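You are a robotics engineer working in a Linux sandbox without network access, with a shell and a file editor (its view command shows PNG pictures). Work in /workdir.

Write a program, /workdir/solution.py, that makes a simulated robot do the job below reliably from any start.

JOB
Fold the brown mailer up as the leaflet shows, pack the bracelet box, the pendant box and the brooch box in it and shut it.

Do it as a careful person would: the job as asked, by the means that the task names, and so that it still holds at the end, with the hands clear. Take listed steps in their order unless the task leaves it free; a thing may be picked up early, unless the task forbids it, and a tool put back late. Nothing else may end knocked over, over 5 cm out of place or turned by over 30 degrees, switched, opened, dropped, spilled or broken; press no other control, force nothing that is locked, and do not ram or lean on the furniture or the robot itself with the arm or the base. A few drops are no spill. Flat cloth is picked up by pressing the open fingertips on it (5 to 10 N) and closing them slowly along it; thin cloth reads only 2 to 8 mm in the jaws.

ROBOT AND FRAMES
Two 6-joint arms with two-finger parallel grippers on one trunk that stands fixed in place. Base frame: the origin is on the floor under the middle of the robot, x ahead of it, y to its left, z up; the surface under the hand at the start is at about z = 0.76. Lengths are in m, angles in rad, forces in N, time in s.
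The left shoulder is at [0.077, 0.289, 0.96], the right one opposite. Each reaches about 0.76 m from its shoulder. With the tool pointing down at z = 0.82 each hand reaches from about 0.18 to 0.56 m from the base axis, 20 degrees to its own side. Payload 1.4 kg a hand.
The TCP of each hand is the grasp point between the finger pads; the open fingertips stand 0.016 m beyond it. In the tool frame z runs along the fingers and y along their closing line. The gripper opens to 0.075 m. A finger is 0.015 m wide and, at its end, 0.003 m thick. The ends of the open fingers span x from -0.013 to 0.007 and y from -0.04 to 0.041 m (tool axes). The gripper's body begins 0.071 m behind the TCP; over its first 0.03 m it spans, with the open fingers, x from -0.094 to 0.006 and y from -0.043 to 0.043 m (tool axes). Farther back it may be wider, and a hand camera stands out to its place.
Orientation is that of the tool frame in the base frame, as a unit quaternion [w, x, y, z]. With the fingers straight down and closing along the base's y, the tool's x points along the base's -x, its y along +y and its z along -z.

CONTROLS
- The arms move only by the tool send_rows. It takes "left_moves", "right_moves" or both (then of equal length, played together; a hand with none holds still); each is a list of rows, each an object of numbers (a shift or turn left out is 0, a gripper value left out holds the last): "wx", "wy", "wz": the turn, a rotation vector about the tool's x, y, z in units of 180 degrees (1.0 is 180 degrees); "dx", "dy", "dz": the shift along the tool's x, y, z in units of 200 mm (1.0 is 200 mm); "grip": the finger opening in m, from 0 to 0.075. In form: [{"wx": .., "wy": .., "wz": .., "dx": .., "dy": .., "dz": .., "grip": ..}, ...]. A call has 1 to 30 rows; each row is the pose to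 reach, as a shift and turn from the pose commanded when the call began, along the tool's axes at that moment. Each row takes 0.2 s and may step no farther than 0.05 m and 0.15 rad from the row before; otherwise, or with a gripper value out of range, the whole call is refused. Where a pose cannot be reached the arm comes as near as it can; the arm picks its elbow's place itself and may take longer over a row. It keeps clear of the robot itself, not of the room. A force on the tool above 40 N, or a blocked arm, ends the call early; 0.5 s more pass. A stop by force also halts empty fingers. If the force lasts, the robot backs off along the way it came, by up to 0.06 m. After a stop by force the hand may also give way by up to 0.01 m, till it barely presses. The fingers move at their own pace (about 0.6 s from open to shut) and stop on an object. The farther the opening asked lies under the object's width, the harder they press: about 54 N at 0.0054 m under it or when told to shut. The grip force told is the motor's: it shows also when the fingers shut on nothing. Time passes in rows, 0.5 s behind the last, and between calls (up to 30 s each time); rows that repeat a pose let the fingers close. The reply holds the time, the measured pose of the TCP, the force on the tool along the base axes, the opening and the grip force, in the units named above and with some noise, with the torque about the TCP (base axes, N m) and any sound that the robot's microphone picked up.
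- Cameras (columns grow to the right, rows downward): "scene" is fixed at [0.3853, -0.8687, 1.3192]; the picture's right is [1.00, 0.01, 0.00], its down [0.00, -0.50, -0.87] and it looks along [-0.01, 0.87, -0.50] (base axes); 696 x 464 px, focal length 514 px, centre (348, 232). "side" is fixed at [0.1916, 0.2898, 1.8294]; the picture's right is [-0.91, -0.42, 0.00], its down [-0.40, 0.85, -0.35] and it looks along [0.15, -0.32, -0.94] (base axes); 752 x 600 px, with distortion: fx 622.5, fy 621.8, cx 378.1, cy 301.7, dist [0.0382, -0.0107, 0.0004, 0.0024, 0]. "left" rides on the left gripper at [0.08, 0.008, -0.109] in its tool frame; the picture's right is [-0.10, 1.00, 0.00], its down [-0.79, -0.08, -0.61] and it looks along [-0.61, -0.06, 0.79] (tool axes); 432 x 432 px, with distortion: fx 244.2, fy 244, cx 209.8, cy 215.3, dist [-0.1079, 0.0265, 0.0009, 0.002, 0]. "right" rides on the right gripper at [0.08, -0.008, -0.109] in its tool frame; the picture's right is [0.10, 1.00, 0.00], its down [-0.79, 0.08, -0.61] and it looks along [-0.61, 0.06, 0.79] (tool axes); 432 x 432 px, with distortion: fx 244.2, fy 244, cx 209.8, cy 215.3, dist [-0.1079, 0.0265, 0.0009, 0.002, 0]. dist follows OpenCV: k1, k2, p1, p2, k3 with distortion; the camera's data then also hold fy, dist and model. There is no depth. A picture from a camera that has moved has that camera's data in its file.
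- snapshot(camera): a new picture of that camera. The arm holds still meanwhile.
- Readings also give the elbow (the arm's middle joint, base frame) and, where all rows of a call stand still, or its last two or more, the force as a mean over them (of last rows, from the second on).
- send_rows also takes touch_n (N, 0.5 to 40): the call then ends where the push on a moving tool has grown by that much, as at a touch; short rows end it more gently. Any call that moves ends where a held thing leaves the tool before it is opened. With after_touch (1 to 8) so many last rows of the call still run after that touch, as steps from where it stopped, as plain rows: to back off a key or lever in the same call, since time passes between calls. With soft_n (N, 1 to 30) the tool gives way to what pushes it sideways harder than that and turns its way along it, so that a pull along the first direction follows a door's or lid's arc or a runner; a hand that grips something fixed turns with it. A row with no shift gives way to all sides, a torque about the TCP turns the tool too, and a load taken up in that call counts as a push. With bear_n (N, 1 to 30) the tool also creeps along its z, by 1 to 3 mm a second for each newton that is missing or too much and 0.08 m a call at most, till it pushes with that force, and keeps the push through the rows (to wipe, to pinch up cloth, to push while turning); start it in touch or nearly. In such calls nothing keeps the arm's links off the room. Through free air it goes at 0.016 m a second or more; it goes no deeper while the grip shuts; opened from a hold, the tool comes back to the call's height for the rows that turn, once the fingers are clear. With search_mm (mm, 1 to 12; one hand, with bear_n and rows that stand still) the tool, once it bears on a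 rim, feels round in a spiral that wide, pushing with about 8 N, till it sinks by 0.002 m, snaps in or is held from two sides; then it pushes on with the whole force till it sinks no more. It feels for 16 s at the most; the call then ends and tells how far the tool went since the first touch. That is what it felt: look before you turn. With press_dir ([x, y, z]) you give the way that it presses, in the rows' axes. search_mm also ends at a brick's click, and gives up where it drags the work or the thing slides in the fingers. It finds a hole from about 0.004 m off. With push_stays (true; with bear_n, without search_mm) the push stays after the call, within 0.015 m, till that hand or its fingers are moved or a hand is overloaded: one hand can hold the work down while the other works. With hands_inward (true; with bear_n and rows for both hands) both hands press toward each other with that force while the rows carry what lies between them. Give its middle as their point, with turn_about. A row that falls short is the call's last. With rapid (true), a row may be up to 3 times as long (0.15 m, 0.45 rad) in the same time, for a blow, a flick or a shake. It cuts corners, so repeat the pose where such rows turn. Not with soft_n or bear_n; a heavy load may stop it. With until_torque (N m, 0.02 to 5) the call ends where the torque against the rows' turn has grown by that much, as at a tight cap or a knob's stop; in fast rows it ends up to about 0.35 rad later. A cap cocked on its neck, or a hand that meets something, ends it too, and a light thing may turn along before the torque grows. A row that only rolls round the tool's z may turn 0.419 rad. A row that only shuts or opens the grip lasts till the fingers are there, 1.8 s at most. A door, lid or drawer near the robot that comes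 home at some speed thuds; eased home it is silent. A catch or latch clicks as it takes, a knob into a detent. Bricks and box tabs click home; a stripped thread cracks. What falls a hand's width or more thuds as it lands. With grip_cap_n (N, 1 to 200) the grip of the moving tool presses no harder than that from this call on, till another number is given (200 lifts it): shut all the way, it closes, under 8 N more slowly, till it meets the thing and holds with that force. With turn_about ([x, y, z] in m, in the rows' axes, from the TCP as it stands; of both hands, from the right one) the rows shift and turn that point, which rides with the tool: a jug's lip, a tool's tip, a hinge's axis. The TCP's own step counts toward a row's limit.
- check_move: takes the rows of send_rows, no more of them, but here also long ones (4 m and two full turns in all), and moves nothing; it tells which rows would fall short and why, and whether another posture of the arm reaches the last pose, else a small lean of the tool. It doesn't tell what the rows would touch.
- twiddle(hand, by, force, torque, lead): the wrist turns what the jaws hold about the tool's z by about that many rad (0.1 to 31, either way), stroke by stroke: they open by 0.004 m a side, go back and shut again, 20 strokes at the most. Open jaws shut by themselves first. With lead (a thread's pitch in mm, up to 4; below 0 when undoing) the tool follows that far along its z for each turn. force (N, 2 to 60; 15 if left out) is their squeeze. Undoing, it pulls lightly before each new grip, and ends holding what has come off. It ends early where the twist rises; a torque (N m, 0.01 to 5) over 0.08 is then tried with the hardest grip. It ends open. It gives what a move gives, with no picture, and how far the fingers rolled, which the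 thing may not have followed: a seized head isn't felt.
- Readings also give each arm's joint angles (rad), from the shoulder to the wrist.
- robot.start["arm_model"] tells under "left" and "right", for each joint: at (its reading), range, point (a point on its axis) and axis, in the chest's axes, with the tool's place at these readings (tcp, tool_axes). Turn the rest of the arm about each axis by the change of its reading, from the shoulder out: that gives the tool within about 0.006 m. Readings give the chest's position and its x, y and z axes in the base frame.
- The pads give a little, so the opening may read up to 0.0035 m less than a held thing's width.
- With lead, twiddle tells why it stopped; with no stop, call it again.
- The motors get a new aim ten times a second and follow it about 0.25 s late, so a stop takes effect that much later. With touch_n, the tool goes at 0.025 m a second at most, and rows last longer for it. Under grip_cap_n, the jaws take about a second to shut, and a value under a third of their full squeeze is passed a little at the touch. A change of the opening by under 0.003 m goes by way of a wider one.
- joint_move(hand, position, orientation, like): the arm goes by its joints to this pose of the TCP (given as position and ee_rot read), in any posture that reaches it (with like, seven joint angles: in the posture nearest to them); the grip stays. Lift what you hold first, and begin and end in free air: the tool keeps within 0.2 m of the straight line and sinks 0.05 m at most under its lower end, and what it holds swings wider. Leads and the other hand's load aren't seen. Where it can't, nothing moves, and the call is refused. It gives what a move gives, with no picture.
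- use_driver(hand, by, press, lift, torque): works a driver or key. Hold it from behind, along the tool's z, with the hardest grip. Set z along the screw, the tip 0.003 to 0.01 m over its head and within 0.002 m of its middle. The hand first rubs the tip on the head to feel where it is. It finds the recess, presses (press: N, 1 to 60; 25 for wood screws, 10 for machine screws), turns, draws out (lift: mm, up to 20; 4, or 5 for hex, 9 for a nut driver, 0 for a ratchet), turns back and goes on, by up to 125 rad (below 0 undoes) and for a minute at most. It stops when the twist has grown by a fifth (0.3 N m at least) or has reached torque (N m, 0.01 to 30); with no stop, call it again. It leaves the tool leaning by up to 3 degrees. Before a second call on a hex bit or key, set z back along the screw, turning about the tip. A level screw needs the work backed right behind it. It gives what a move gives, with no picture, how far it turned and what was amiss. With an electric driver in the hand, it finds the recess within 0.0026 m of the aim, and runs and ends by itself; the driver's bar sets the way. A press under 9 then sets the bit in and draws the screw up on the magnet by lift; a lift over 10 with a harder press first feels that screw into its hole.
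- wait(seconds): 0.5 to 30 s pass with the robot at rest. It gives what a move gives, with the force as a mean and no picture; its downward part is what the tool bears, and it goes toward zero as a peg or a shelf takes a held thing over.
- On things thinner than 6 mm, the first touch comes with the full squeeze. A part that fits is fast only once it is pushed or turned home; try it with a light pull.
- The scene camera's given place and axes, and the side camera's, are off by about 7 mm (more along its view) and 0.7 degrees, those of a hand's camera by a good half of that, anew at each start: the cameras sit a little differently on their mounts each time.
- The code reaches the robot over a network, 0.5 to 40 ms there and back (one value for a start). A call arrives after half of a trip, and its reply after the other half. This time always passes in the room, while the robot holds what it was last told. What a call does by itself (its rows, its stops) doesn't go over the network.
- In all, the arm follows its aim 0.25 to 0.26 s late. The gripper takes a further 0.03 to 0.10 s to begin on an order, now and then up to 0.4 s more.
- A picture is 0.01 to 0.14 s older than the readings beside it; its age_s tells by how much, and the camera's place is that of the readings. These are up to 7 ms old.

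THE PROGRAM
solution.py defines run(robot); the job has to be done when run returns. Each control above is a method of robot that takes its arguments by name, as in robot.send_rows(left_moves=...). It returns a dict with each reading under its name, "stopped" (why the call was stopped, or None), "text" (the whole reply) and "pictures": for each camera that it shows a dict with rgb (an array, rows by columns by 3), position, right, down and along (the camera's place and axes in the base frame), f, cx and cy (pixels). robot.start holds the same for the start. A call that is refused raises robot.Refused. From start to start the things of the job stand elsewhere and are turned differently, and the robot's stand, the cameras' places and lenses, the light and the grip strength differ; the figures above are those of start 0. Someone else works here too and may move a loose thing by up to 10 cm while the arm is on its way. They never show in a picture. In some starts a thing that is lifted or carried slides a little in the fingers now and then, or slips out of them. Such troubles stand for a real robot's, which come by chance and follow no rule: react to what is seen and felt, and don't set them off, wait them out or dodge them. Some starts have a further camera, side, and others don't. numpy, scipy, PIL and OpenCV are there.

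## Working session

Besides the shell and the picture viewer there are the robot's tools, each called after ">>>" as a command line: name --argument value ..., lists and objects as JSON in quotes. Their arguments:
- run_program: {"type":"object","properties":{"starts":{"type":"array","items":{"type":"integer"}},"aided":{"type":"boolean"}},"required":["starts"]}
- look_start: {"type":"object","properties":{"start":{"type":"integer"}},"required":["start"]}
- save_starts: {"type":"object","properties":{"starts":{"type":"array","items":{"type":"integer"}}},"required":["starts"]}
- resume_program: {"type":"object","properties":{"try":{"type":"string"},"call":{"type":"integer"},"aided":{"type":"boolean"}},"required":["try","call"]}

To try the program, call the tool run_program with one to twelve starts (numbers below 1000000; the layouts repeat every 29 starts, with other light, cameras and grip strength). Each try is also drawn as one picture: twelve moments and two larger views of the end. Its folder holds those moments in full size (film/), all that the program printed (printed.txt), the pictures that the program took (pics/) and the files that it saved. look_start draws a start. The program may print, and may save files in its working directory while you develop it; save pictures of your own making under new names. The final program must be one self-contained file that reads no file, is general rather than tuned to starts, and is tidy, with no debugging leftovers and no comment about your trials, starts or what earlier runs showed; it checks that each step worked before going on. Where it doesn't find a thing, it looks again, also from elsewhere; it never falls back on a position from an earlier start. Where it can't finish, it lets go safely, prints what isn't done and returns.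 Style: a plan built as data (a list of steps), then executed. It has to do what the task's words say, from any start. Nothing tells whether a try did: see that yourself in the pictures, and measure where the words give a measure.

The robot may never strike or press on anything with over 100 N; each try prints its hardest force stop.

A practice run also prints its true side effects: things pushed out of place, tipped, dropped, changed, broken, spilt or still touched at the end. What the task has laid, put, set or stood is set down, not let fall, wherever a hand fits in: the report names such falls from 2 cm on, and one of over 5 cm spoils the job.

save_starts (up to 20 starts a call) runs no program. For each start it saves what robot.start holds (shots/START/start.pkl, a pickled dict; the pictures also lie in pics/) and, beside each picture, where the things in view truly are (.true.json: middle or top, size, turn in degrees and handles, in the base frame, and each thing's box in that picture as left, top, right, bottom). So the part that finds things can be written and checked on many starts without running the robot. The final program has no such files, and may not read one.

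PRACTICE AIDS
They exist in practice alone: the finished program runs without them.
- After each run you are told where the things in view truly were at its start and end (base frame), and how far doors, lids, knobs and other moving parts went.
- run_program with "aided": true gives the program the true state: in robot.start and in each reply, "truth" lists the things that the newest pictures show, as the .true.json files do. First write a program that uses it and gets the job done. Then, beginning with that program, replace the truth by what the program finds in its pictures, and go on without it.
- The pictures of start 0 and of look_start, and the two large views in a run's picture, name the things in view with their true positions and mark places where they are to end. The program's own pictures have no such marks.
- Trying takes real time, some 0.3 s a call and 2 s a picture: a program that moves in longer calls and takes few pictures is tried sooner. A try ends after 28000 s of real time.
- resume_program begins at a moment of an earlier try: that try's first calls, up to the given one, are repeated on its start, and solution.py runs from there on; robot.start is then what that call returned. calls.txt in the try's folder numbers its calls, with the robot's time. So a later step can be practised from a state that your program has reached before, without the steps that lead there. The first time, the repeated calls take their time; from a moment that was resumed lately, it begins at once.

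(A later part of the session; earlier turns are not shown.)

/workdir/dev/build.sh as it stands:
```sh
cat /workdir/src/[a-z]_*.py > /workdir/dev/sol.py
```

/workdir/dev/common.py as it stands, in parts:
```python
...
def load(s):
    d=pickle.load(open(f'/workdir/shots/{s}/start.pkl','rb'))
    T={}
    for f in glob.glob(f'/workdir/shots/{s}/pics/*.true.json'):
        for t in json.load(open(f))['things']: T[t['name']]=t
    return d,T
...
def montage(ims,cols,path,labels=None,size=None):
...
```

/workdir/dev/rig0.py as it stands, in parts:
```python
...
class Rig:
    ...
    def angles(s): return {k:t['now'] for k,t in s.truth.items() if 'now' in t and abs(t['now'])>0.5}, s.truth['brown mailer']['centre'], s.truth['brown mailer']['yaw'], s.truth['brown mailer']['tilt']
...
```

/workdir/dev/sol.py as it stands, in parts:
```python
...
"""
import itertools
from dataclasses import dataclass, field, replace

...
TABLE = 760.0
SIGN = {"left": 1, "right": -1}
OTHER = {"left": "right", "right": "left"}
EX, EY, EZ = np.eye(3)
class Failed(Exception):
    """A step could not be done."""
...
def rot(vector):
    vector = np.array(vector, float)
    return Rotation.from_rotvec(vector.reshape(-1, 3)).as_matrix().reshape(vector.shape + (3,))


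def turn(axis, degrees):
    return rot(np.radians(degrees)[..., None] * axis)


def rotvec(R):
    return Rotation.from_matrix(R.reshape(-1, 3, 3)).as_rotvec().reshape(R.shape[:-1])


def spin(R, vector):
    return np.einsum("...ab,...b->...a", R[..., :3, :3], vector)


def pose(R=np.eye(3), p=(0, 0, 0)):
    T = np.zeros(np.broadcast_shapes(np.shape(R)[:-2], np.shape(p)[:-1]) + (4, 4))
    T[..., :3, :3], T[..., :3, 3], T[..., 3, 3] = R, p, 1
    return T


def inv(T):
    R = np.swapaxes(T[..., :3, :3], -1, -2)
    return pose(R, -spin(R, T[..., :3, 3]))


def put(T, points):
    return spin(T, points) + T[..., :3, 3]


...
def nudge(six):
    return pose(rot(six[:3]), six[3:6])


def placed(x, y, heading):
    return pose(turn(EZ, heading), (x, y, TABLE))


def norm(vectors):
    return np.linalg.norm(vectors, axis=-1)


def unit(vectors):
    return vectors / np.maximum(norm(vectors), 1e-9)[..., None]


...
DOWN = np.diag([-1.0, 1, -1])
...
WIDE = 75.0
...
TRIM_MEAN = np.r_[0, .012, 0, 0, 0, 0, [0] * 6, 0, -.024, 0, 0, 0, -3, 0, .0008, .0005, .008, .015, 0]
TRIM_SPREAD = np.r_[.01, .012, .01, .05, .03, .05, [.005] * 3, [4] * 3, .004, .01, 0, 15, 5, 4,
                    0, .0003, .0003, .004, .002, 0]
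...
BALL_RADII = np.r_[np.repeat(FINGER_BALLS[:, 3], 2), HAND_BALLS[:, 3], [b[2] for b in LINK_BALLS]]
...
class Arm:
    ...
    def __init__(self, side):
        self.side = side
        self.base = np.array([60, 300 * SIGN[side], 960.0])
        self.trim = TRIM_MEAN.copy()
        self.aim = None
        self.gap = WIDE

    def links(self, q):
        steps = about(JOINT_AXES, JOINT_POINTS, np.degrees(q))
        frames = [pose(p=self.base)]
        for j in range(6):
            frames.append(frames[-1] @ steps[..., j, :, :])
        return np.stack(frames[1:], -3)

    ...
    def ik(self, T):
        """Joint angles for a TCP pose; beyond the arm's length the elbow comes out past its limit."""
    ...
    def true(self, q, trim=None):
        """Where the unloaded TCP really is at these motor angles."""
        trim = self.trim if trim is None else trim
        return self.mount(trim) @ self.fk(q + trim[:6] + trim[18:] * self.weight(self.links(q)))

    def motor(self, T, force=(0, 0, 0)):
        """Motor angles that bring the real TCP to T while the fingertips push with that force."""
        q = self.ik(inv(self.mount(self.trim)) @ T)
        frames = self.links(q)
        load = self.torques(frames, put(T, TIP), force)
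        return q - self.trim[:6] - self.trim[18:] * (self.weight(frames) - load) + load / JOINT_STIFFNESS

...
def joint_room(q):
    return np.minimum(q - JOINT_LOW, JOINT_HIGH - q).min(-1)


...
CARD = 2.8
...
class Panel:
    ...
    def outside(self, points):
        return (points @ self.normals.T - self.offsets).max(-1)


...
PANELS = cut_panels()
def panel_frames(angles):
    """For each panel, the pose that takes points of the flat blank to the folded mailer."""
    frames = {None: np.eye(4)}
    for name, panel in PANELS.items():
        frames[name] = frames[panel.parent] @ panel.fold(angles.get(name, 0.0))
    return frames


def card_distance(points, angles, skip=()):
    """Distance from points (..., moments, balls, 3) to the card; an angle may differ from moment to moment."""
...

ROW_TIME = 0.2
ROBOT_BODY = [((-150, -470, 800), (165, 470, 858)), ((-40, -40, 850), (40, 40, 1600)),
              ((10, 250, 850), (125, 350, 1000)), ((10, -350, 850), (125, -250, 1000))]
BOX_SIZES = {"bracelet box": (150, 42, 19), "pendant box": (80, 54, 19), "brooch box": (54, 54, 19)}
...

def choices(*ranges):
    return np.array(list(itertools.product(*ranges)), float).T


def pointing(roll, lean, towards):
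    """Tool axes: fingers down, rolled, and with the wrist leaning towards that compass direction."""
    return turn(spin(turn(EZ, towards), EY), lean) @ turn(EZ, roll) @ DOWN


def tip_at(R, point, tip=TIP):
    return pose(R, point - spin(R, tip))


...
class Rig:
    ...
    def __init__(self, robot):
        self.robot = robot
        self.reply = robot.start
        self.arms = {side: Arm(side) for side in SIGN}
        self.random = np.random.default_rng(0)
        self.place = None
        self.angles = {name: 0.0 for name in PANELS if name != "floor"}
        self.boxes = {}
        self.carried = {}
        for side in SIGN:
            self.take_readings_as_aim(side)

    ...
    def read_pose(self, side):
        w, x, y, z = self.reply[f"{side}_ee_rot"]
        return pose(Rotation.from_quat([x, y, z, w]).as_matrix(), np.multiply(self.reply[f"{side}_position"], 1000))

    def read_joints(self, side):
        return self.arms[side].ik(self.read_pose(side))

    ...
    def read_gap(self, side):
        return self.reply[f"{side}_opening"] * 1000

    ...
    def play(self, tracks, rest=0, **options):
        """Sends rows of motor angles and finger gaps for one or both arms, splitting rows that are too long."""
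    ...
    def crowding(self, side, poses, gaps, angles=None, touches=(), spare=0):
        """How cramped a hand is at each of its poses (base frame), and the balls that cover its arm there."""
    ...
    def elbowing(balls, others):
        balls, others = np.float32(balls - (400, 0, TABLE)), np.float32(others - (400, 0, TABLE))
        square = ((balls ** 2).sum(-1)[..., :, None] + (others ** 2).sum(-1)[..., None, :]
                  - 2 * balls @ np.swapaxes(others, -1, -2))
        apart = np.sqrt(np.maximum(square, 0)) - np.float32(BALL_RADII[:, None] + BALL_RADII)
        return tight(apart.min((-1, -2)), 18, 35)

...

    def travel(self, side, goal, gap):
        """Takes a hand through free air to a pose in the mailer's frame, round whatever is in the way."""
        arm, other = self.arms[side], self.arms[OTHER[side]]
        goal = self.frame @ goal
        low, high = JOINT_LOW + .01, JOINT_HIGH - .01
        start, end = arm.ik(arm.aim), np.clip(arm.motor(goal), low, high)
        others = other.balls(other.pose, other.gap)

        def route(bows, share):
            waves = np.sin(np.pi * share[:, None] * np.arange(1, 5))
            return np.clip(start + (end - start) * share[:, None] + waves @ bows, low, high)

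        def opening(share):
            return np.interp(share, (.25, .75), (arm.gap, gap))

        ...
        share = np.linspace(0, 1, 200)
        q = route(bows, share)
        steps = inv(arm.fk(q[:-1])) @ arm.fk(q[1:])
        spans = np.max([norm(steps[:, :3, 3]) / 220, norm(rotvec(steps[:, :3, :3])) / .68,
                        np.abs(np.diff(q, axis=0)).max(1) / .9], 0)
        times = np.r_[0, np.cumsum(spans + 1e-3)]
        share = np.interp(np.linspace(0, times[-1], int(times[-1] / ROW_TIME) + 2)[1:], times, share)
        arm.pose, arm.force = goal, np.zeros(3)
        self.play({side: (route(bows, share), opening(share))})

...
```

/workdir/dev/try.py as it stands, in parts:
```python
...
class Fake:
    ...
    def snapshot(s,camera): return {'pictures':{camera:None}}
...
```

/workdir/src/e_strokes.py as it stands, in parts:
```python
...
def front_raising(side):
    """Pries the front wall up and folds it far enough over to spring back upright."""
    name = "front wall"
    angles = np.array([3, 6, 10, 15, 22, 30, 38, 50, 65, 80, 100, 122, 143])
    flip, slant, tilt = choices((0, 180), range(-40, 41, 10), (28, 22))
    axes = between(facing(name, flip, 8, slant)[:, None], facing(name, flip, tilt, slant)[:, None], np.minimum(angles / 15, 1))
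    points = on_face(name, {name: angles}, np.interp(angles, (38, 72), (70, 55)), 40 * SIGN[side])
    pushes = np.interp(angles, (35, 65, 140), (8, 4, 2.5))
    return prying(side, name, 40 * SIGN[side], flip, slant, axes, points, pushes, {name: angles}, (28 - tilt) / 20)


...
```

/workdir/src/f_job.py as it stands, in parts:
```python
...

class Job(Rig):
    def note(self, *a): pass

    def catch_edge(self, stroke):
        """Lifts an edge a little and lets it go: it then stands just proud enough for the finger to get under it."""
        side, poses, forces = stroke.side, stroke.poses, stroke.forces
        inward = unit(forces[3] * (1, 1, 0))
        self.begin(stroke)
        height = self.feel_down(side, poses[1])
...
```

View /workdir/tmp/a.png

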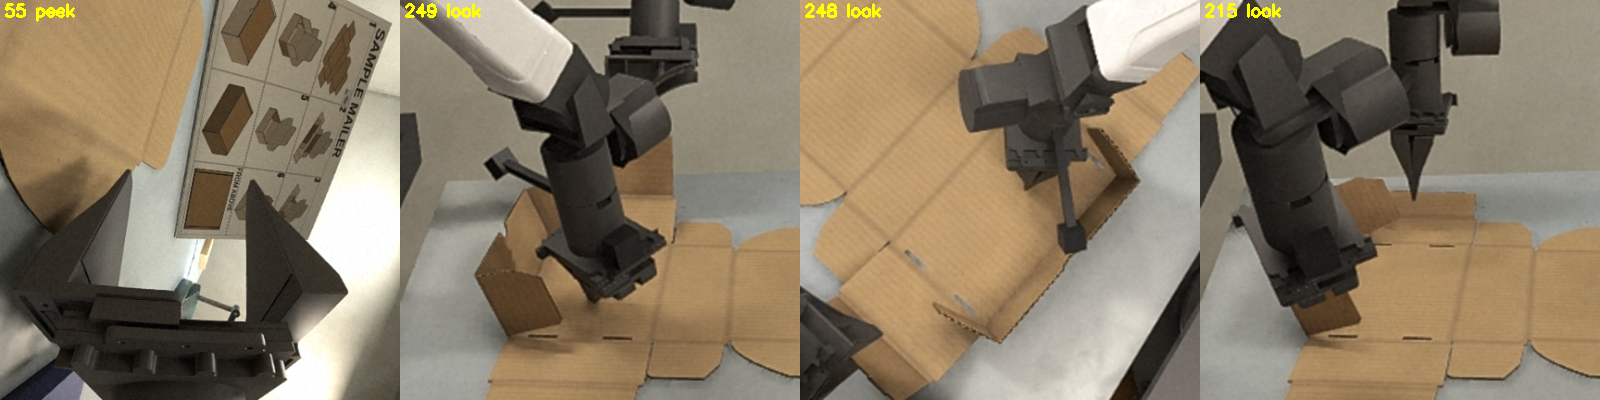

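```bash
cd /workdir; cat > src/c_vision.py <<'E'
# ---------------------------------------------------------------- seeing

def choices(*ranges):
    return np.stack(np.meshgrid(*ranges, indexing="ij")).reshape(len(ranges), -1).astype(float)


def stated_pose(picture):
    u, _, v = np.linalg.svd(np.transpose([picture["right"], picture["down"], picture["along"]]))
    return pose(u @ v, np.multiply(picture["position"], 1000))


class View:
    """A picture and the pose of the camera that took it."""

    def __init__(self, camera, picture, place, robot_balls=()):
        self.camera, self.pose, self.rgb = camera, place, np.asarray(picture["rgb"], np.uint8)
        self.focal = np.array([picture["f"], picture.get("fy", picture["f"])])
        self.centre = np.array([picture["cx"], picture["cy"]])
        self.lens = np.array(picture.get("dist", np.zeros(5)), float)
        self.size = np.array(self.rgb.shape[1::-1])
        self.open = np.ones(self.rgb.shape[:2], np.uint8)
        for ball in robot_balls:
            ahead = put(inv(place), ball[:3])
            if ahead[2] > ball[3] + 20 and norm(ahead[:2]) - ball[3] < 1.3 * ahead[2]:
                rim = ball[:3] + ball[3] * unit(choices(*[(-1, -.3, .3, 1)] * 3).T)
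                cv2.fillConvexPoly(self.open, cv2.convexHull(self.project(rim)[0].astype(np.int32)), 0)
        if camera in SIGN:
            self.open[int(self.centre[1] + .36 * self.focal[1]):] = 0

    def project(self, points, place=None):
        """The pixels of points in the base frame, and whether they lie in the picture."""
        back = inv(self.pose if place is None else place)
        ahead = points @ np.swapaxes(back[..., :3, :3], -1, -2) + back[..., None, :3, 3]
        flat = np.clip(ahead[..., :2] / np.maximum(ahead[..., 2:], 1), -1.5, 1.5)
        k1, k2, p1, p2, k3 = self.lens
        r = (flat ** 2).sum(-1, keepdims=True)
        bent = flat * (1 + r * (k1 + r * (k2 + r * k3)) + 2 * flat @ [[p2], [p1]]) + r * (p2, p1)
        pixels = bent * self.focal + self.centre
        return pixels, (ahead[..., 2] > 30) & (r[..., 0] < 2.1) & ((pixels > 3) & (pixels < self.size - 4)).all(-1)

    def colours(self, blur=.7):
        return cv2.GaussianBlur(self.rgb.astype(np.float32), (0, 0), blur)

    def brownness(self, blur=.7):
        """About 0.6 on card and about 0 or less on everything else."""
        red, green, blue = np.moveaxis(np.log(self.colours(blur) + 8), -1, 0)
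        return np.clip(np.minimum((red - green) / .38, (green - blue) / .62), -.1, .8)


def sample(image, pixels):
    flat = np.float32(pixels).reshape(-1, 2)
    rows = np.resize(flat, (len(flat) // 1024 + 1, 1024, 2))
    values = cv2.remap(image, rows, None, cv2.INTER_LINEAR, borderMode=cv2.BORDER_REPLICATE)
    return values.reshape(-1, *image.shape[2:])[:len(flat)].reshape(pixels.shape[:-1] + image.shape[2:])


def edge_marks(step=5):
    """Points along all cut edges and creases: their panel, place, outward direction and whether they are cut."""
    marks = []
    for number, (name, panel) in enumerate(PANELS.items()):
        children = [child for child in PANELS.values() if child.parent == name]
        for first, last, normal in zip(panel.outline, np.roll(panel.outline, -1, 0), panel.normals):
            count = int(norm(last - first) / step)
            for point in first + np.outer((np.arange(count) + .5) / max(count, 1), last - first):
                far = normal @ panel.out > .99
                notch = far and name == "front wall" and abs(point[1]) < 12
                tab = far and "inner" in name and 20 < abs(point[0]) < 50
                if not (notch or tab or any(child.outside(point + .5 * normal) < 0 for child in children)):
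                    marks.append((number, point, normal, normal @ panel.out > -.99))
    return map(np.array, zip(*marks))


MARK_PANEL, MARK_POINT, MARK_NORMAL, MARK_CUT = edge_marks()


def family(*names):
    """These panels and all that hang on them."""
    names = set(names)
    for name, panel in PANELS.items():
        if panel.parent in names:
            names.add(name)
    return names


def stacked_frames(place, angles):
    frames = panel_frames(angles)
    return np.stack(np.broadcast_arrays(*[placed(*place) @ frames[name] for name in PANELS]), -3)


def card_depth(frames, eye, points):
    """How far in front of each point (-inf: nowhere) the ray from the eye first meets card."""
    nearest = np.full(points.shape[:-1], np.inf)
    for number, panel in enumerate(PANELS.values()):
        back = inv(frames[..., number, :, :])
        origin = put(back, eye)[..., None, :]
        rays = (points - eye) @ np.swapaxes(back[..., :3, :3], -1, -2)
        share = (CARD / 2 - origin[..., 2]) / (rays[..., 2] + 1e-9)
        hit = (share > 0) & (panel.outside(origin + rays * share[..., None]) < .3)
        nearest = np.where(hit, np.minimum(nearest, share), nearest)
    return (1 - nearest) * norm(points - eye)


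def across(view, points, along, inward):
    """Pixels of edge points, unit steps across the edge away from the inward side, and whether they are in sight."""
    pixels, inside = view.project(points)
    steps = unit((view.project(points + along)[0] - pixels)[..., ::-1] * (-1, 1))
    steps *= np.where(((view.project(points + inward)[0] - pixels) * steps).sum(-1, keepdims=True) > 0, -1, 1)
    return pixels, steps, inside & (sample(view.open, pixels) > 0)


def marks_in_view(view, frames, marks):
    own = frames[..., MARK_PANEL[marks], :, :]
    points, normals = put(own, MARK_POINT[marks]), spin(own, MARK_NORMAL[marks])
    pixels, steps, seen = across(view, points, np.cross(normals, own[..., :3, 2]), -normals)
    return points, normals, pixels, steps, seen & (card_depth(frames, view.pose[:3, 3], points) < 4)


def find_edges(view, frames, angles, reach, images):
    """Looks across each visible edge for where it really is: (panels, points on them, pixels, steps, weights)."""
    brown, tan = images
    bent = np.array([angles.get(name, 0) > 30 for name in PANELS])
    marks = np.flatnonzero(MARK_CUT | bent[MARK_PANEL])
    points, normals, pixels, steps, seen = marks_in_view(view, frames, marks)
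    marks, points, normals, pixels, steps = (each[seen] for each in (marks, points, normals, pixels, steps))
    own, eye = frames[MARK_PANEL[marks]], view.pose[:3, 3]
    beside = unit(np.cross(points - eye, np.cross(normals, own[:, :3, 2])))
    beside *= np.sign((beside * normals).sum(-1, keepdims=True))
    outline = np.isinf(card_depth(frames, eye, points + 5 * beside))
    face = np.sign(((eye - points) * own[:, :3, 2]).sum(-1, keepdims=True)) * EZ
    local = MARK_POINT[marks] + CARD / 2 * outline[:, None] * np.where(MARK_CUT[marks, None], face, spin(inv(own), beside))
    offsets = np.arange(-reach - 2, reach + 2.1, .5)
    lines = pixels[:, None] + steps[:, None] * offsets[:, None]
    hue, shade, offsets = sample(brown, lines), sample(tan, lines), offsets[4:-4]
    fall = shade[:, 3:-5] - shade[:, 5:-3]
    step = 2 * np.abs(fall) / (shade[:, 4:-4] + 10) * (np.minimum(hue[:, :-8], hue[:, 8:]) > .25)
    strength = np.where(outline[:, None], hue[:, 1:-7] - hue[:, 7:-1], step) * sample(view.open, lines)[:, 4:-4]
    best = (np.minimum(strength, .4) + .05 * strength - .15 * np.abs(offsets) / reach).argmax(1)
    near = np.abs(offsets - offsets[best, None]) < 2.1
    energy = np.where(outline[:, None], np.maximum(fall, 0), fall) ** 2 * near + 1e-9 * near
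    found = pixels + steps * (energy @ offsets / energy.sum(1))[:, None]
    weights = (strength[np.arange(len(best)), best] > .18) * np.where(outline, 1, .5 * (reach < 9))
    return MARK_PANEL[marks], local, found, steps, weights, outline


@dataclass
class Fit:
    place: np.ndarray
    angles: dict
    doubts: dict
    agreement: float
    support: int
    sharpness: np.ndarray


def fit_card(views, place, angles, spreads, place_spread, camera_spread, reaches):
    """Fits the mailer's place, the angles named in `spreads` and the views' own poses to the edges seen."""
    names = list(spreads)
    scale = np.r_[place_spread, list(spreads.values()), np.tile(np.repeat(camera_spread, 3), len(views))]
    starts, first = [view.pose for view in views], 3 + len(names)
    images = [(view.brownness(), np.maximum(view.colours() @ np.float32([1, 0, -1]), 0)) for view in views]

    def state(x):
        x = x * scale
        bent = {**angles, **{name: angles[name] + x[..., 3 + i] for i, name in enumerate(names)}}
        shifts = np.split(x[..., first:], len(views), -1)
        return (place + x[..., :3]).T, bent, [start @ nudge(shift) for start, shift in zip(starts, shifts)]

    x = np.zeros(len(scale))
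    for reach in reaches:
        where, bent, poses = state(x)
        for view, camera in zip(views, poses):
            view.pose = camera
        edges = [find_edges(view, stacked_frames(where, bent), bent, reach, pair) for view, pair in zip(views, images)]
        trust, outline = (np.concatenate([edge[k] for edge in edges]) for k in (4, 5))
        for _ in range(3):
            where, bent, poses = state(x + 1e-4 * np.eye(len(x) + 1, len(x), -1))
            frames = stacked_frames(where, bent)
            misses = np.concatenate([((view.project(put(frames[:, panels], points), camera)[0] - found) * steps).sum(-1)
                                     for view, camera, (panels, points, found, steps, *_) in zip(views, poses, edges)], 1)
            weights = trust ** 2 / (1 + (misses[0] / max(reach / 5, .8)) ** 2) / max(reach / 2, 2.5) ** 2
            slopes = (misses[1:] - misses[0]) / 1e-4
            sharpness = slopes * weights @ slopes.T
            x = x - np.linalg.solve(sharpness + np.eye(len(x)), slopes @ (weights * misses[0]) + x)
    where, bent, poses = state(x)
    for view, camera in zip(views, poses):
        view.pose = camera
    good = (np.abs(misses[0]) < 1.5) & (trust > 0) & outline
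    doubts = np.sqrt(np.diag(np.linalg.inv(sharpness + np.eye(len(x))))) * scale
    return Fit(where, {name: float(angle) for name, angle in bent.items()}, dict(zip(names, doubts[3:])),
               good.sum() / max(outline.sum(), 1), good.sum(), (sharpness / np.outer(scale, scale))[-6:, -6:])


def search_place(views, place, angles, reach, swing):
    """The places around this one at which the mailer's outline parts card best from everything else."""
    frames = stacked_frames(place, angles)
    probes = []
    for view in views:
        eye = view.pose[:3, 3]
        own = frames[MARK_PANEL[::5]]
        points, normals = put(own, MARK_POINT[::5]), spin(own, MARK_NORMAL[::5])
        outline = np.isinf(card_depth(frames, eye, points + 12 * normals))
        pairs = put(inv(placed(*place)), (points + np.multiply.outer((-12, 12), normals))[:, outline])
        probes.append((view, view.brownness(1.5), pairs.reshape(-1, 3)))

    def scores(places):
        total = 0
        for view, brown, points in probes:
            pixels, inside = view.project(put(placed(*places.T)[:, None], points))
            inner, outer = np.split(np.where(inside & (sample(view.open, pixels) > 0), sample(brown, pixels), np.nan), 2, 1)
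            total = total + np.nansum(np.clip(inner - outer, -.1, .35) - .1, 1)
        return total

    shifts = np.arange(-reach, reach + 1, 18)
    places = place + choices(shifts, shifts, np.arange(-swing, swing + 1, 6)).T
    rated = np.concatenate([scores(part) for part in np.array_split(places, len(places) // 500 + 1)])
    best = []
    for candidate in places[np.argsort(-rated)[:12]]:
        for size in (1, .4):
            near = candidate + size * choices(*[range(-2, 3)] * 3).T * (6, 6, 2)
            candidate = near[scores(near).argmax()]
        best.append(candidate)
    return best[scores(np.array(best)).argmax()]


def search_angles(views, place, angles, trials):
    """Of the trial angles (equally many for each crease named), those at which the edges show best."""
    moved = np.isin(list(PANELS), list(family(*trials)))
    hinged = np.array([panel.parent in family(*trials) for panel in PANELS.values()])
    bent = np.array([np.max(trials.get(name, angles.get(name, 0))) > 30 for name in PANELS])
    marks = np.flatnonzero(moved[MARK_PANEL] & (MARK_CUT | (hinged & bent)[MARK_PANEL]))
    marks = marks[::1 + len(marks) // 90]
    frames = stacked_frames(place, {**angles, **trials})
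    total = 0
    for view in views:
        _, _, pixels, steps, seen = marks_in_view(view, frames, marks)
        brown, light = view.brownness(), np.log(view.colours()[..., 0] + 15)
        dx, dy = cv2.Sobel(light, -1, 1, 0) / 8, cv2.Sobel(light, -1, 0, 1) / 8
        grain = sample(cv2.GaussianBlur(np.dstack([dx * dx - dy * dy, 2 * dx * dy]), (0, 0), 1.3), pixels)
        doubled = np.stack([steps[..., 0] ** 2 - steps[..., 1] ** 2, 2 * steps.prod(-1)], -1)
        edge = np.clip(np.sqrt(norm(grain)) / .04, 0, 1) * np.maximum((unit(grain) * doubled).sum(-1), 0) ** 6
        inner, outer = sample(brown, pixels - 4 * steps), sample(brown, pixels + 4 * steps)
        bare = np.clip((.3 - sample(cv2.dilate(brown, np.ones((7, 7))), pixels)) / .15, 0, 1)
        total = total + ((edge + .5 * np.clip((inner - outer) / .35, -1, 1) - bare - .35) * seen).sum(-1)
    return {name: float(values[total.argmax()]) for name, values in trials.items()}


def find_fingertip(view, pixel):
    """The apex of the dark finger that should end near this pixel."""
    corner = np.round(pixel).astype(int) - (24, 26)
    patch = view.rgb[corner[1]:corner[1] + 56, corner[0]:corner[0] + 48].mean(2)
    patch = cv2.resize(patch, None, fx=4, fy=4, interpolation=cv2.INTER_CUBIC)
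    dark = np.uint8(patch < np.percentile(patch, (2, 60)).mean())
    dark = cv2.morphologyEx(dark, cv2.MORPH_OPEN, cv2.getStructuringElement(cv2.MORPH_ELLIPSE, (11, 11)))
    count, labels, stats, _ = cv2.connectedComponentsWithStats(dark)
    if count < 2:
        return pixel
    rows, columns = np.nonzero(labels == 1 + stats[1:, cv2.CC_STAT_AREA].argmax())
    return corner + np.array([columns[rows < rows.min() + 10].mean() + .5, rows.min()]) / 4 - .5


APEXES = np.array([[5.7, -38.9, 14], [5.7, 38.9, 14]])


def calibrate(arms, views, place, reaches):
    """Fits the arms' trims to hand pictures of the flat blank; gives the blank's place and each picture's miss."""
    flat, sets = dict.fromkeys(PANELS, 0.0), []
    for arm in arms:
        own = [view for view in views if view.camera == arm.side]
        for view in own:
            view.pose = arm.eye(view.joints)
        fits = [fit_card([view], place, flat, {}, [1e-3] * 3, (.05, 12), reaches) for view in own]
        good = [(view, fit) for view, fit in zip(own, fits) if fit.agreement > .55 and fit.support > 50]
        if len(good) < 7:
            raise Failed(f"the {arm.side} camera does not see the blank well")
        expected = own[0].project(APEXES, arm.camera)[0]
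        sets.append((arm, own[0], np.array([view.joints for view, _ in good]),
                     inv(np.array([view.pose for view, _ in good])) @ placed(*place),
                     np.array([np.linalg.cholesky(fit.sharpness * 6 / fit.support + 1e-9 * np.eye(6)) for _, fit in good]),
                     np.median([[find_fingertip(view, pixel) for pixel in expected] for view in own], 0)))

    def misses(x):
        for (arm, view, joints, seen_from, weights, tips), trim in zip(sets, x[3:].reshape(len(sets), -1)):
            trim = TRIM_MEAN + TRIM_SPREAD * trim
            off = seen_from @ inv(placed(*place + x[:3])) @ arm.eye(joints, trim)
            yield (np.einsum("na,nab->nb", np.c_[rotvec(off[:, :3, :3]), off[:, :3, 3]], weights),
                   view.project(APEXES, arm.camera @ nudge(trim[6:12]))[0] - tips)

    x = least_squares(lambda x: np.concatenate([part.ravel() for pair in misses(x) for part in pair] + [.3 * x[3:]]),
                      np.zeros(3 + len(sets) * len(TRIM_MEAN)), loss="soft_l1", max_nfev=25, x_scale="jac").x
    for (arm, *_), trim in zip(sets, x[3:].reshape(len(sets), -1)):
        arm.trim = TRIM_MEAN + TRIM_SPREAD * trim
    return place + x[:3], np.concatenate([norm(poses) for poses, _ in misses(x)])


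E
python3 - <<'E'
s=open('src/a_geom.py').read()
s=s.replace("pose(rot(six[:3]), six[3:6])","pose(rot(six[..., :3]), six[..., 3:6])").replace("pose(turn(EZ, heading), (x, y, TABLE))","pose(turn(EZ, heading), np.stack(np.broadcast_arrays(x, y, TABLE), -1))").replace("import itertools\n","")
s=s.replace("        self.aim = None\n","        self.camera = self.aim = self.pose = self.force = None\n")
s=s.replace("    def motor(self","    def eye(self, q, trim=None):\n        trim = self.trim if trim is None else trim\n        return self.true(q, trim) @ self.camera @ nudge(trim[6:12])\n\n    def motor(self")
open('src/a_geom.py','w').write(s)
s=open('src/d_motion.py').read()
s=s.replace('''def choices(*ranges):
    return np.array(list(itertools.product(*ranges)), float).T


''','')
open('src/d_motion.py','w').write(s)
E
cat > src/e_look.py <<'E'
# ---------------------------------------------------------------- looking at the work

class Watcher(Rig):
    """Keeps track of the mailer and the boxes with the scene camera and the two hand cameras."""

    def __init__(self, robot):
        super().__init__(robot)
        pictures = robot.start["pictures"]
        self.scene_pose = stated_pose(pictures["scene"])
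        for side, arm in self.arms.items():
            arm.camera = inv(self.read_pose(side)) @ stated_pose(pictures[side])

    def view_of(self, camera, picture):
        balls = []
        for side, arm in self.arms.items():
            q = self.read_joints(side)
            upper_arm = put(arm.links(q)[1], choices((20,), (0,), range(-80, 250, 40)).T)
            balls += [np.c_[arm.balls(arm.true(q), self.read_gap(side)), BALL_RADII * 1.1 + 4],
                      np.c_[upper_arm, np.full(len(upper_arm), 45)]]
        if camera == "scene":
            return View(camera, picture, self.scene_pose, np.concatenate(balls))
        arm = self.arms[camera]
        joints = arm.ik(stated_pose(picture) @ inv(arm.camera))
        view = View(camera, picture, arm.eye(joints), np.concatenate(balls))
        view.joints = joints
        return view

    def view(self, camera):
        return self.view_of(camera, self.robot.snapshot(camera=camera)["pictures"][camera])

    def park(self, side):
        s = SIGN[side]
        self.travel(side, inv(self.frame) @ pose(turn(EZ, 45 * s) @ DOWN, (235, 480 * s, 1010)), WIDE)

    def survey_poses(self, side, count):
        """Widely differing poses, in a short order, from which that hand's camera sees much of the flat blank."""
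        arm, other = self.arms[side], self.arms[OTHER[side]]
        roll, lean, towards, x, y, distance = self.random.uniform((-180, 0, -180, -30, -90, 210), (180, 65, 180, 150, 90, 330), (1500, 6)).T
        R = pointing(roll, lean, towards)
        poses = self.frame @ tip_at(R, np.c_[x, y, 0 * x], put(arm.camera, np.outer(distance, (0, -.3, .95))))
        q = arm.motor(poses)
        cramp, balls = self.crowding(side, poses[:, None], WIDE)
        good = ((joint_room(q) > .12) & (cramp[:, 0] == 0) & ((balls[:, 0, :, 2] - BALL_RADII).min(-1) > TABLE + 80)
                & (self.elbowing(balls[:, 0], other.balls(other.pose, other.gap)) == 0))
        poses, q = poses[good], q[good]
        if len(q) < count:
            raise Failed(f"the {side} camera cannot be brought over the blank")
        picked = [0]
        while len(picked) < count:
            picked.append(norm(q[:, None] - q[picked]).min(1).argmax())
        here = arm.ik(arm.aim)
        while picked:
            nearest = picked.pop(np.abs(q[picked] - here).max(1).argmin())
            here = q[nearest]
            yield inv(self.frame) @ poses[nearest]

    def find_blank(self):
        for side in SIGN:
            self.park(side)
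        scene = self.view("scene")
        self.place = search_place([scene], np.array([400, 100, 0.0]), self.angles, 360, 180)

    def survey(self):
        """Calibrates both arms and all three cameras on the flat blank."""
        views = []
        for side in SIGN:
            for goal in self.survey_poses(side, 15):
                self.travel(side, goal, WIDE, rest=2)
                views.append(self.view(side))
            self.park(side)
        for reaches in ((30, 24, 18, 12, 9, 5, 3), (9, 5, 3)):
            self.place, misses = calibrate(self.arms.values(), views, self.place, reaches)
        scene = self.view("scene")
        fit = fit_card([scene], self.place, self.angles, {}, [1e-3] * 3, (.02, 15), (14, 9, 5, 3, 3))
        self.note(f"misses {np.sort(misses).round(1)} scene {fit.agreement:.2f}")
        if np.percentile(misses, 80) > 2.5 or fit.agreement < .5:
            raise Failed("the pictures of the blank disagree")
        self.scene_pose = scene.pose


E
git init -q 2>/dev/null; mv src/e_strokes.py src/f_strokes.py; mv src/f_job.py src/g_job.py
sed -i 's/class Job(Rig)/class Job(Watcher)/' src/g_job.py
python3 - <<'E'
s=open('/workdir/src/d_motion.py').read()
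s=s.replace("def travel(self, side, goal, gap):","def travel(self, side, goal, gap, rest=0):").replace("self.play({side: (route(bows, share), opening(share))})","self.play({side: (route(bows, share), opening(share))}, rest)")
s=s.replace("self.place = None","self.place = NOWHERE").replace("ROW_TIME = 0.2\n","ROW_TIME = 0.2\nNOWHERE = np.array([3000.0, 0, 0])\n")
open('/workdir/src/d_motion.py','w').write(s)
E
rm -rf .git; sh dev/build.sh; cd dev; cat > t_find.py <<'E'
import common,time,sys
from sol import *
np.set_printoptions(precision=1,suppress=True,linewidth=200)
P=np.load('poses.npy')*[1000,1000,57.296]
class R: pass
for s in list(range(29))+[29,44,58,100,257,1003,5004,77777,123456,900001]:
    r=R();r.start,T=common.load(s);w=Watcher(r);t=time.time()
    v=w.view_of('scene',r.start['pictures']['scene'])
    p=search_place([v],np.array([400,100,0.]),w.angles,360,180)
    f=fit_card([v],p,w.angles,{},(20,20,5),(.005,4),(12,8,5,3))
    L=[t for k,t in T.items() if 'leaf' in k]
    print(s,p-P[s%29],f.place-P[s%29],'%.2f %d %.1fs'%(f.agreement,f.support,time.time()-t),[(l.get('centre'),l.get('yaw')) for l in L])
E
python3 t_find.py
```

```text
0 [ 6.5 26.1 -0.3] [ 6.7  5.3 -0. ] 0.99 349 3.3s []
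1 [-7.1 27.4 -0.1] [-3.3 -1.6 -0.1] 0.99 349 3.2s []
2 [-10.9   6.9  -0.8] [-15.    9.6  -0.5] 0.97 334 3.0s []
3 [11.  29.   1.1] [3.1 5.1 0.4] 0.99 351 3.0s []
4 [ 19.1 -30.5  -0.5] [13.2 -4.  -0.3] 0.98 344 3.0s []
5 [-10.3 -12.1   0.1] [-8.9 -4.2  0.1] 0.99 349 3.1s []
6 [-1.1 -5.5  0.7] [-2.7  1.7  0.5] 0.99 348 3.1s []
7 [15.1  8.2 -0.1] [ 3.3 -6.3 -0.2] 0.98 341 3.1s []
8 [ 6.2 -6.5  0.5] [-1.9  6.3  0.4] 0.93 324 3.2s []
9 [ 6.2 12.4 -0.1] [ 1.6 -0.5 -0.1] 0.79 271 3.1s []
10 [-0.   3.  -0.2] [-1.7  1.9 -0.1] 0.99 348 3.2s []
11 [-2.7  5.9  0.1] [-1.6  7.8 -0. ] 0.99 347 3.3s []
12 [-24.2  12.8  -0. ] [-15.5   7.8  -0.2] 0.97 330 3.2s []
13 [-3.3  2.8  0.7] [-2.4  2.3  0.2] 0.99 347 3.2s []
14 [-12.4  -0.7   0.9] [-12.3   2.7   0.6] 0.99 347 3.2s []
15 [20.3  0.7  0.3] [14.8  4.8 -0.1] 0.95 319 3.3s []
16 [-1.7 21.7 -0.3] [-3.  14.   0.5] 0.90 285 3.3s []
17 [ -2.5 -12.3   0. ] [-3.4  6.3 -0. ] 0.99 343 3.1s []
18 [  5.3 -16.3  -0.2] [ 2.4 -5.4  0.1] 0.94 321 3.2s []
19 [ 5.8 29.7  1.2] [ 3.8 15.8  0.7] 0.24 84 3.1s []
20 [ 11.8 -17.9   1. ] [0.8 6.6 0.5] 0.99 340 3.2s []
21 [-12.6  -1.7  -0.1] [-9.9  3.1 -0.1] 0.95 328 3.2s []
22 [ -5.9 -20.7  -0.2] [-0.9  6.2  0.1] 0.93 315 3.1s []
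23 [-1.6 -0.1  0. ] [-5.1  2.9 -0.1] 1.00 344 3.2s []
24 [ -5.2 -11.1   0.4] [-3.4 -8.6  0.2] 0.99 334 3.1s []
25 [ 10.6 -27.1  -0.3] [-6.7 -3.4  0. ] 0.99 341 3.2s []
26 [-4.1 -9.  -0.3] [-7.4  3.1  0.3] 0.93 326 3.2s []
27 [ 6.5  8.5 -0.2] [ 5.8 -1.2  0. ] 0.98 337 3.2s []
28 [11.4 -4.7 -0.4] [-1.   9.1 -0. ] 0.99 344 3.2s []
29 [-11.5 -17.1  -1.1] [-4.8 -3.5 -0. ] 0.99 346 3.2s []
44 [-1.3 31.9 -0.5] [ 8.   4.3 -0.2] 0.93 301 3.2s []
58 [-9.1  5.7  0.1] [-6.9 13.5  0.3] 0.99 345 3.2s []
100 [-3.3 -2.  -0.1] [-2.8 -0.9  0. ] 0.99 348 3.2s []
257 [-6.2  4.1 -0.3] [-0.5 -5.5 -0.1] 1.00 343 3.2s []
1003 [-1.3 20.1  0.8] [8.5 1.7 0.5] 0.99 342 3.3s []
5004 [-6.5 10.9 -0.3] [-6.2 -4.2 -0.1] 0.93 324 3.2s []
77777 [-21.   15.7   0. ] [-3.3 -1.  -0.1] 0.99 335 3.3s []
123456 [12.2 51.8  1.1] [4.6 4.4 0.3] 0.99 346 3.2s []
900001 [ 19.1 -20.9   0.3] [3.9 6.9 0.1] 0.96 319 3.2s []
```

```bash
cd /workdir/dev; cat > t_col.py <<'E'
import common,time,sys
from sol import *
np.set_printoptions(precision=2,suppress=True,linewidth=200)
P=np.load('poses.npy')*[1000,1000,57.296]
class R: pass
D={}
for s in list(range(29))+[29,44,58,100,257,1003,5004,77777,123456,900001]:
    r=R();r.start,T=common.load(s);w=Watcher(r)
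    for c in ('scene','left','right'):
        v=w.view_of(c,r.start['pictures'][c]);f=fit_card([v],P[s%29],w.angles,{},[1e-3]*3,(.05,12),(30,20,12,8,5,3) if c!='scene' else (12,8,5,3));im=v.colours()
        def col(X):
            uv,ok=v.project(X);ok&=sample(v.open,uv)>0
            return np.median(sample(im,uv[ok]),0) if ok.sum()>20 else np.full(3,np.nan)
        M=placed(*P[s%29]);o=MARK_POINT+10*MARK_NORMAL;o=o[card_distance(o[None],{})[0]>4]
        d={'card':col(put(M,MARK_POINT-10*MARK_NORMAL)),'table':col(put(M,o))}
        for k,sz in BOX_SIZES.items():
            if k in T: d[k]=col(put(pose(turn(EZ,T[k]['yaw']),np.array(T[k]['centre'])*1000),choices(np.linspace(-.3,.3,5),np.linspace(-.3,.3,5),[.5]).T*sz))
        D[s,c]=d
ch=lambda c:np.r_[-np.diff(np.log(c+8)),np.log(c[1]+8)]
q=lambda a:np.nanpercentile(a,(0,5,50,95,100),axis=0).T.round(2).tolist()
print('card',q([ch(d['card']) for d in D.values()]));print('table',q([ch(d['table']) for d in D.values()]))
for k in ['table',*BOX_SIZES]: print(k,'-card',q([ch(d[k])-ch(d['card']) for d in D.values() if k in d]))
print(D[19,'scene'],D[9,'scene'])
common.montage([common.load(s)[0]['pictures'][c]['rgb'] for s,c in ((19,'scene'),(19,'left'),(16,'scene'))],3,'a.png',None,(450,300))
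E
python3 t_col.py
```

```text
card [[0.03, 0.11, 0.16, 0.21, 0.37], [0.2, 0.21, 0.27, 0.35, 0.39], [4.54, 4.6, 4.86, 5.06, 5.11]]
table [[-0.16, -0.09, -0.04, 0.02, 0.16], [-0.07, -0.06, 0.0, 0.07, 0.13], [4.73, 4.76, 5.04, 5.23, 5.29]]
table -card [[-0.23, -0.22, -0.2, -0.17, -0.14], [-0.3, -0.29, -0.27, -0.25, -0.22], [0.06, 0.12, 0.18, 0.25, 0.31]]
bracelet box -card [[0.36, 0.48, 0.87, 1.07, 1.17], [-0.49, -0.46, -0.39, -0.29, -0.25], [-1.11, -1.01, -0.72, -0.34, 0.01]]
pendant box -card [[-0.36, -0.34, -0.27, -0.19, -0.12], [-0.74, -0.73, -0.64, -0.44, -0.23], [-0.99, -0.63, -0.44, -0.14, -0.01]]
brooch box -card [[-0.15, -0.14, -0.11, -0.09, -0.07], [-0.24, -0.2, -0.14, -0.13, -0.1], [-0.97, 0.3, 0.46, 0.6, 0.65]]
{'card': array([91.87, 88.67, 70.96], dtype=float32), 'table': array([ 91.3, 109.1, 117.6], dtype=float32), 'bracelet box': array([121.27,  35.29,  48.07], dtype=float32), 'pendant box': array([33.64, 49.09, 89.58], dtype=float32), 'brooch box': array([151.17, 164.54, 153.86], dtype=float32)} {'card': array([122.65, 106.85,  80.68], dtype=float32), 'table': array([116.63, 125.6 , 124.08], dtype=float32), 'bracelet box': array([142.57,  37.95,  47.47], dtype=float32), 'pendant box': array([47.98, 59.83, 96.59], dtype=float32), 'brooch box': array([172.52, 168.13, 146.84], dtype=float32)}
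```

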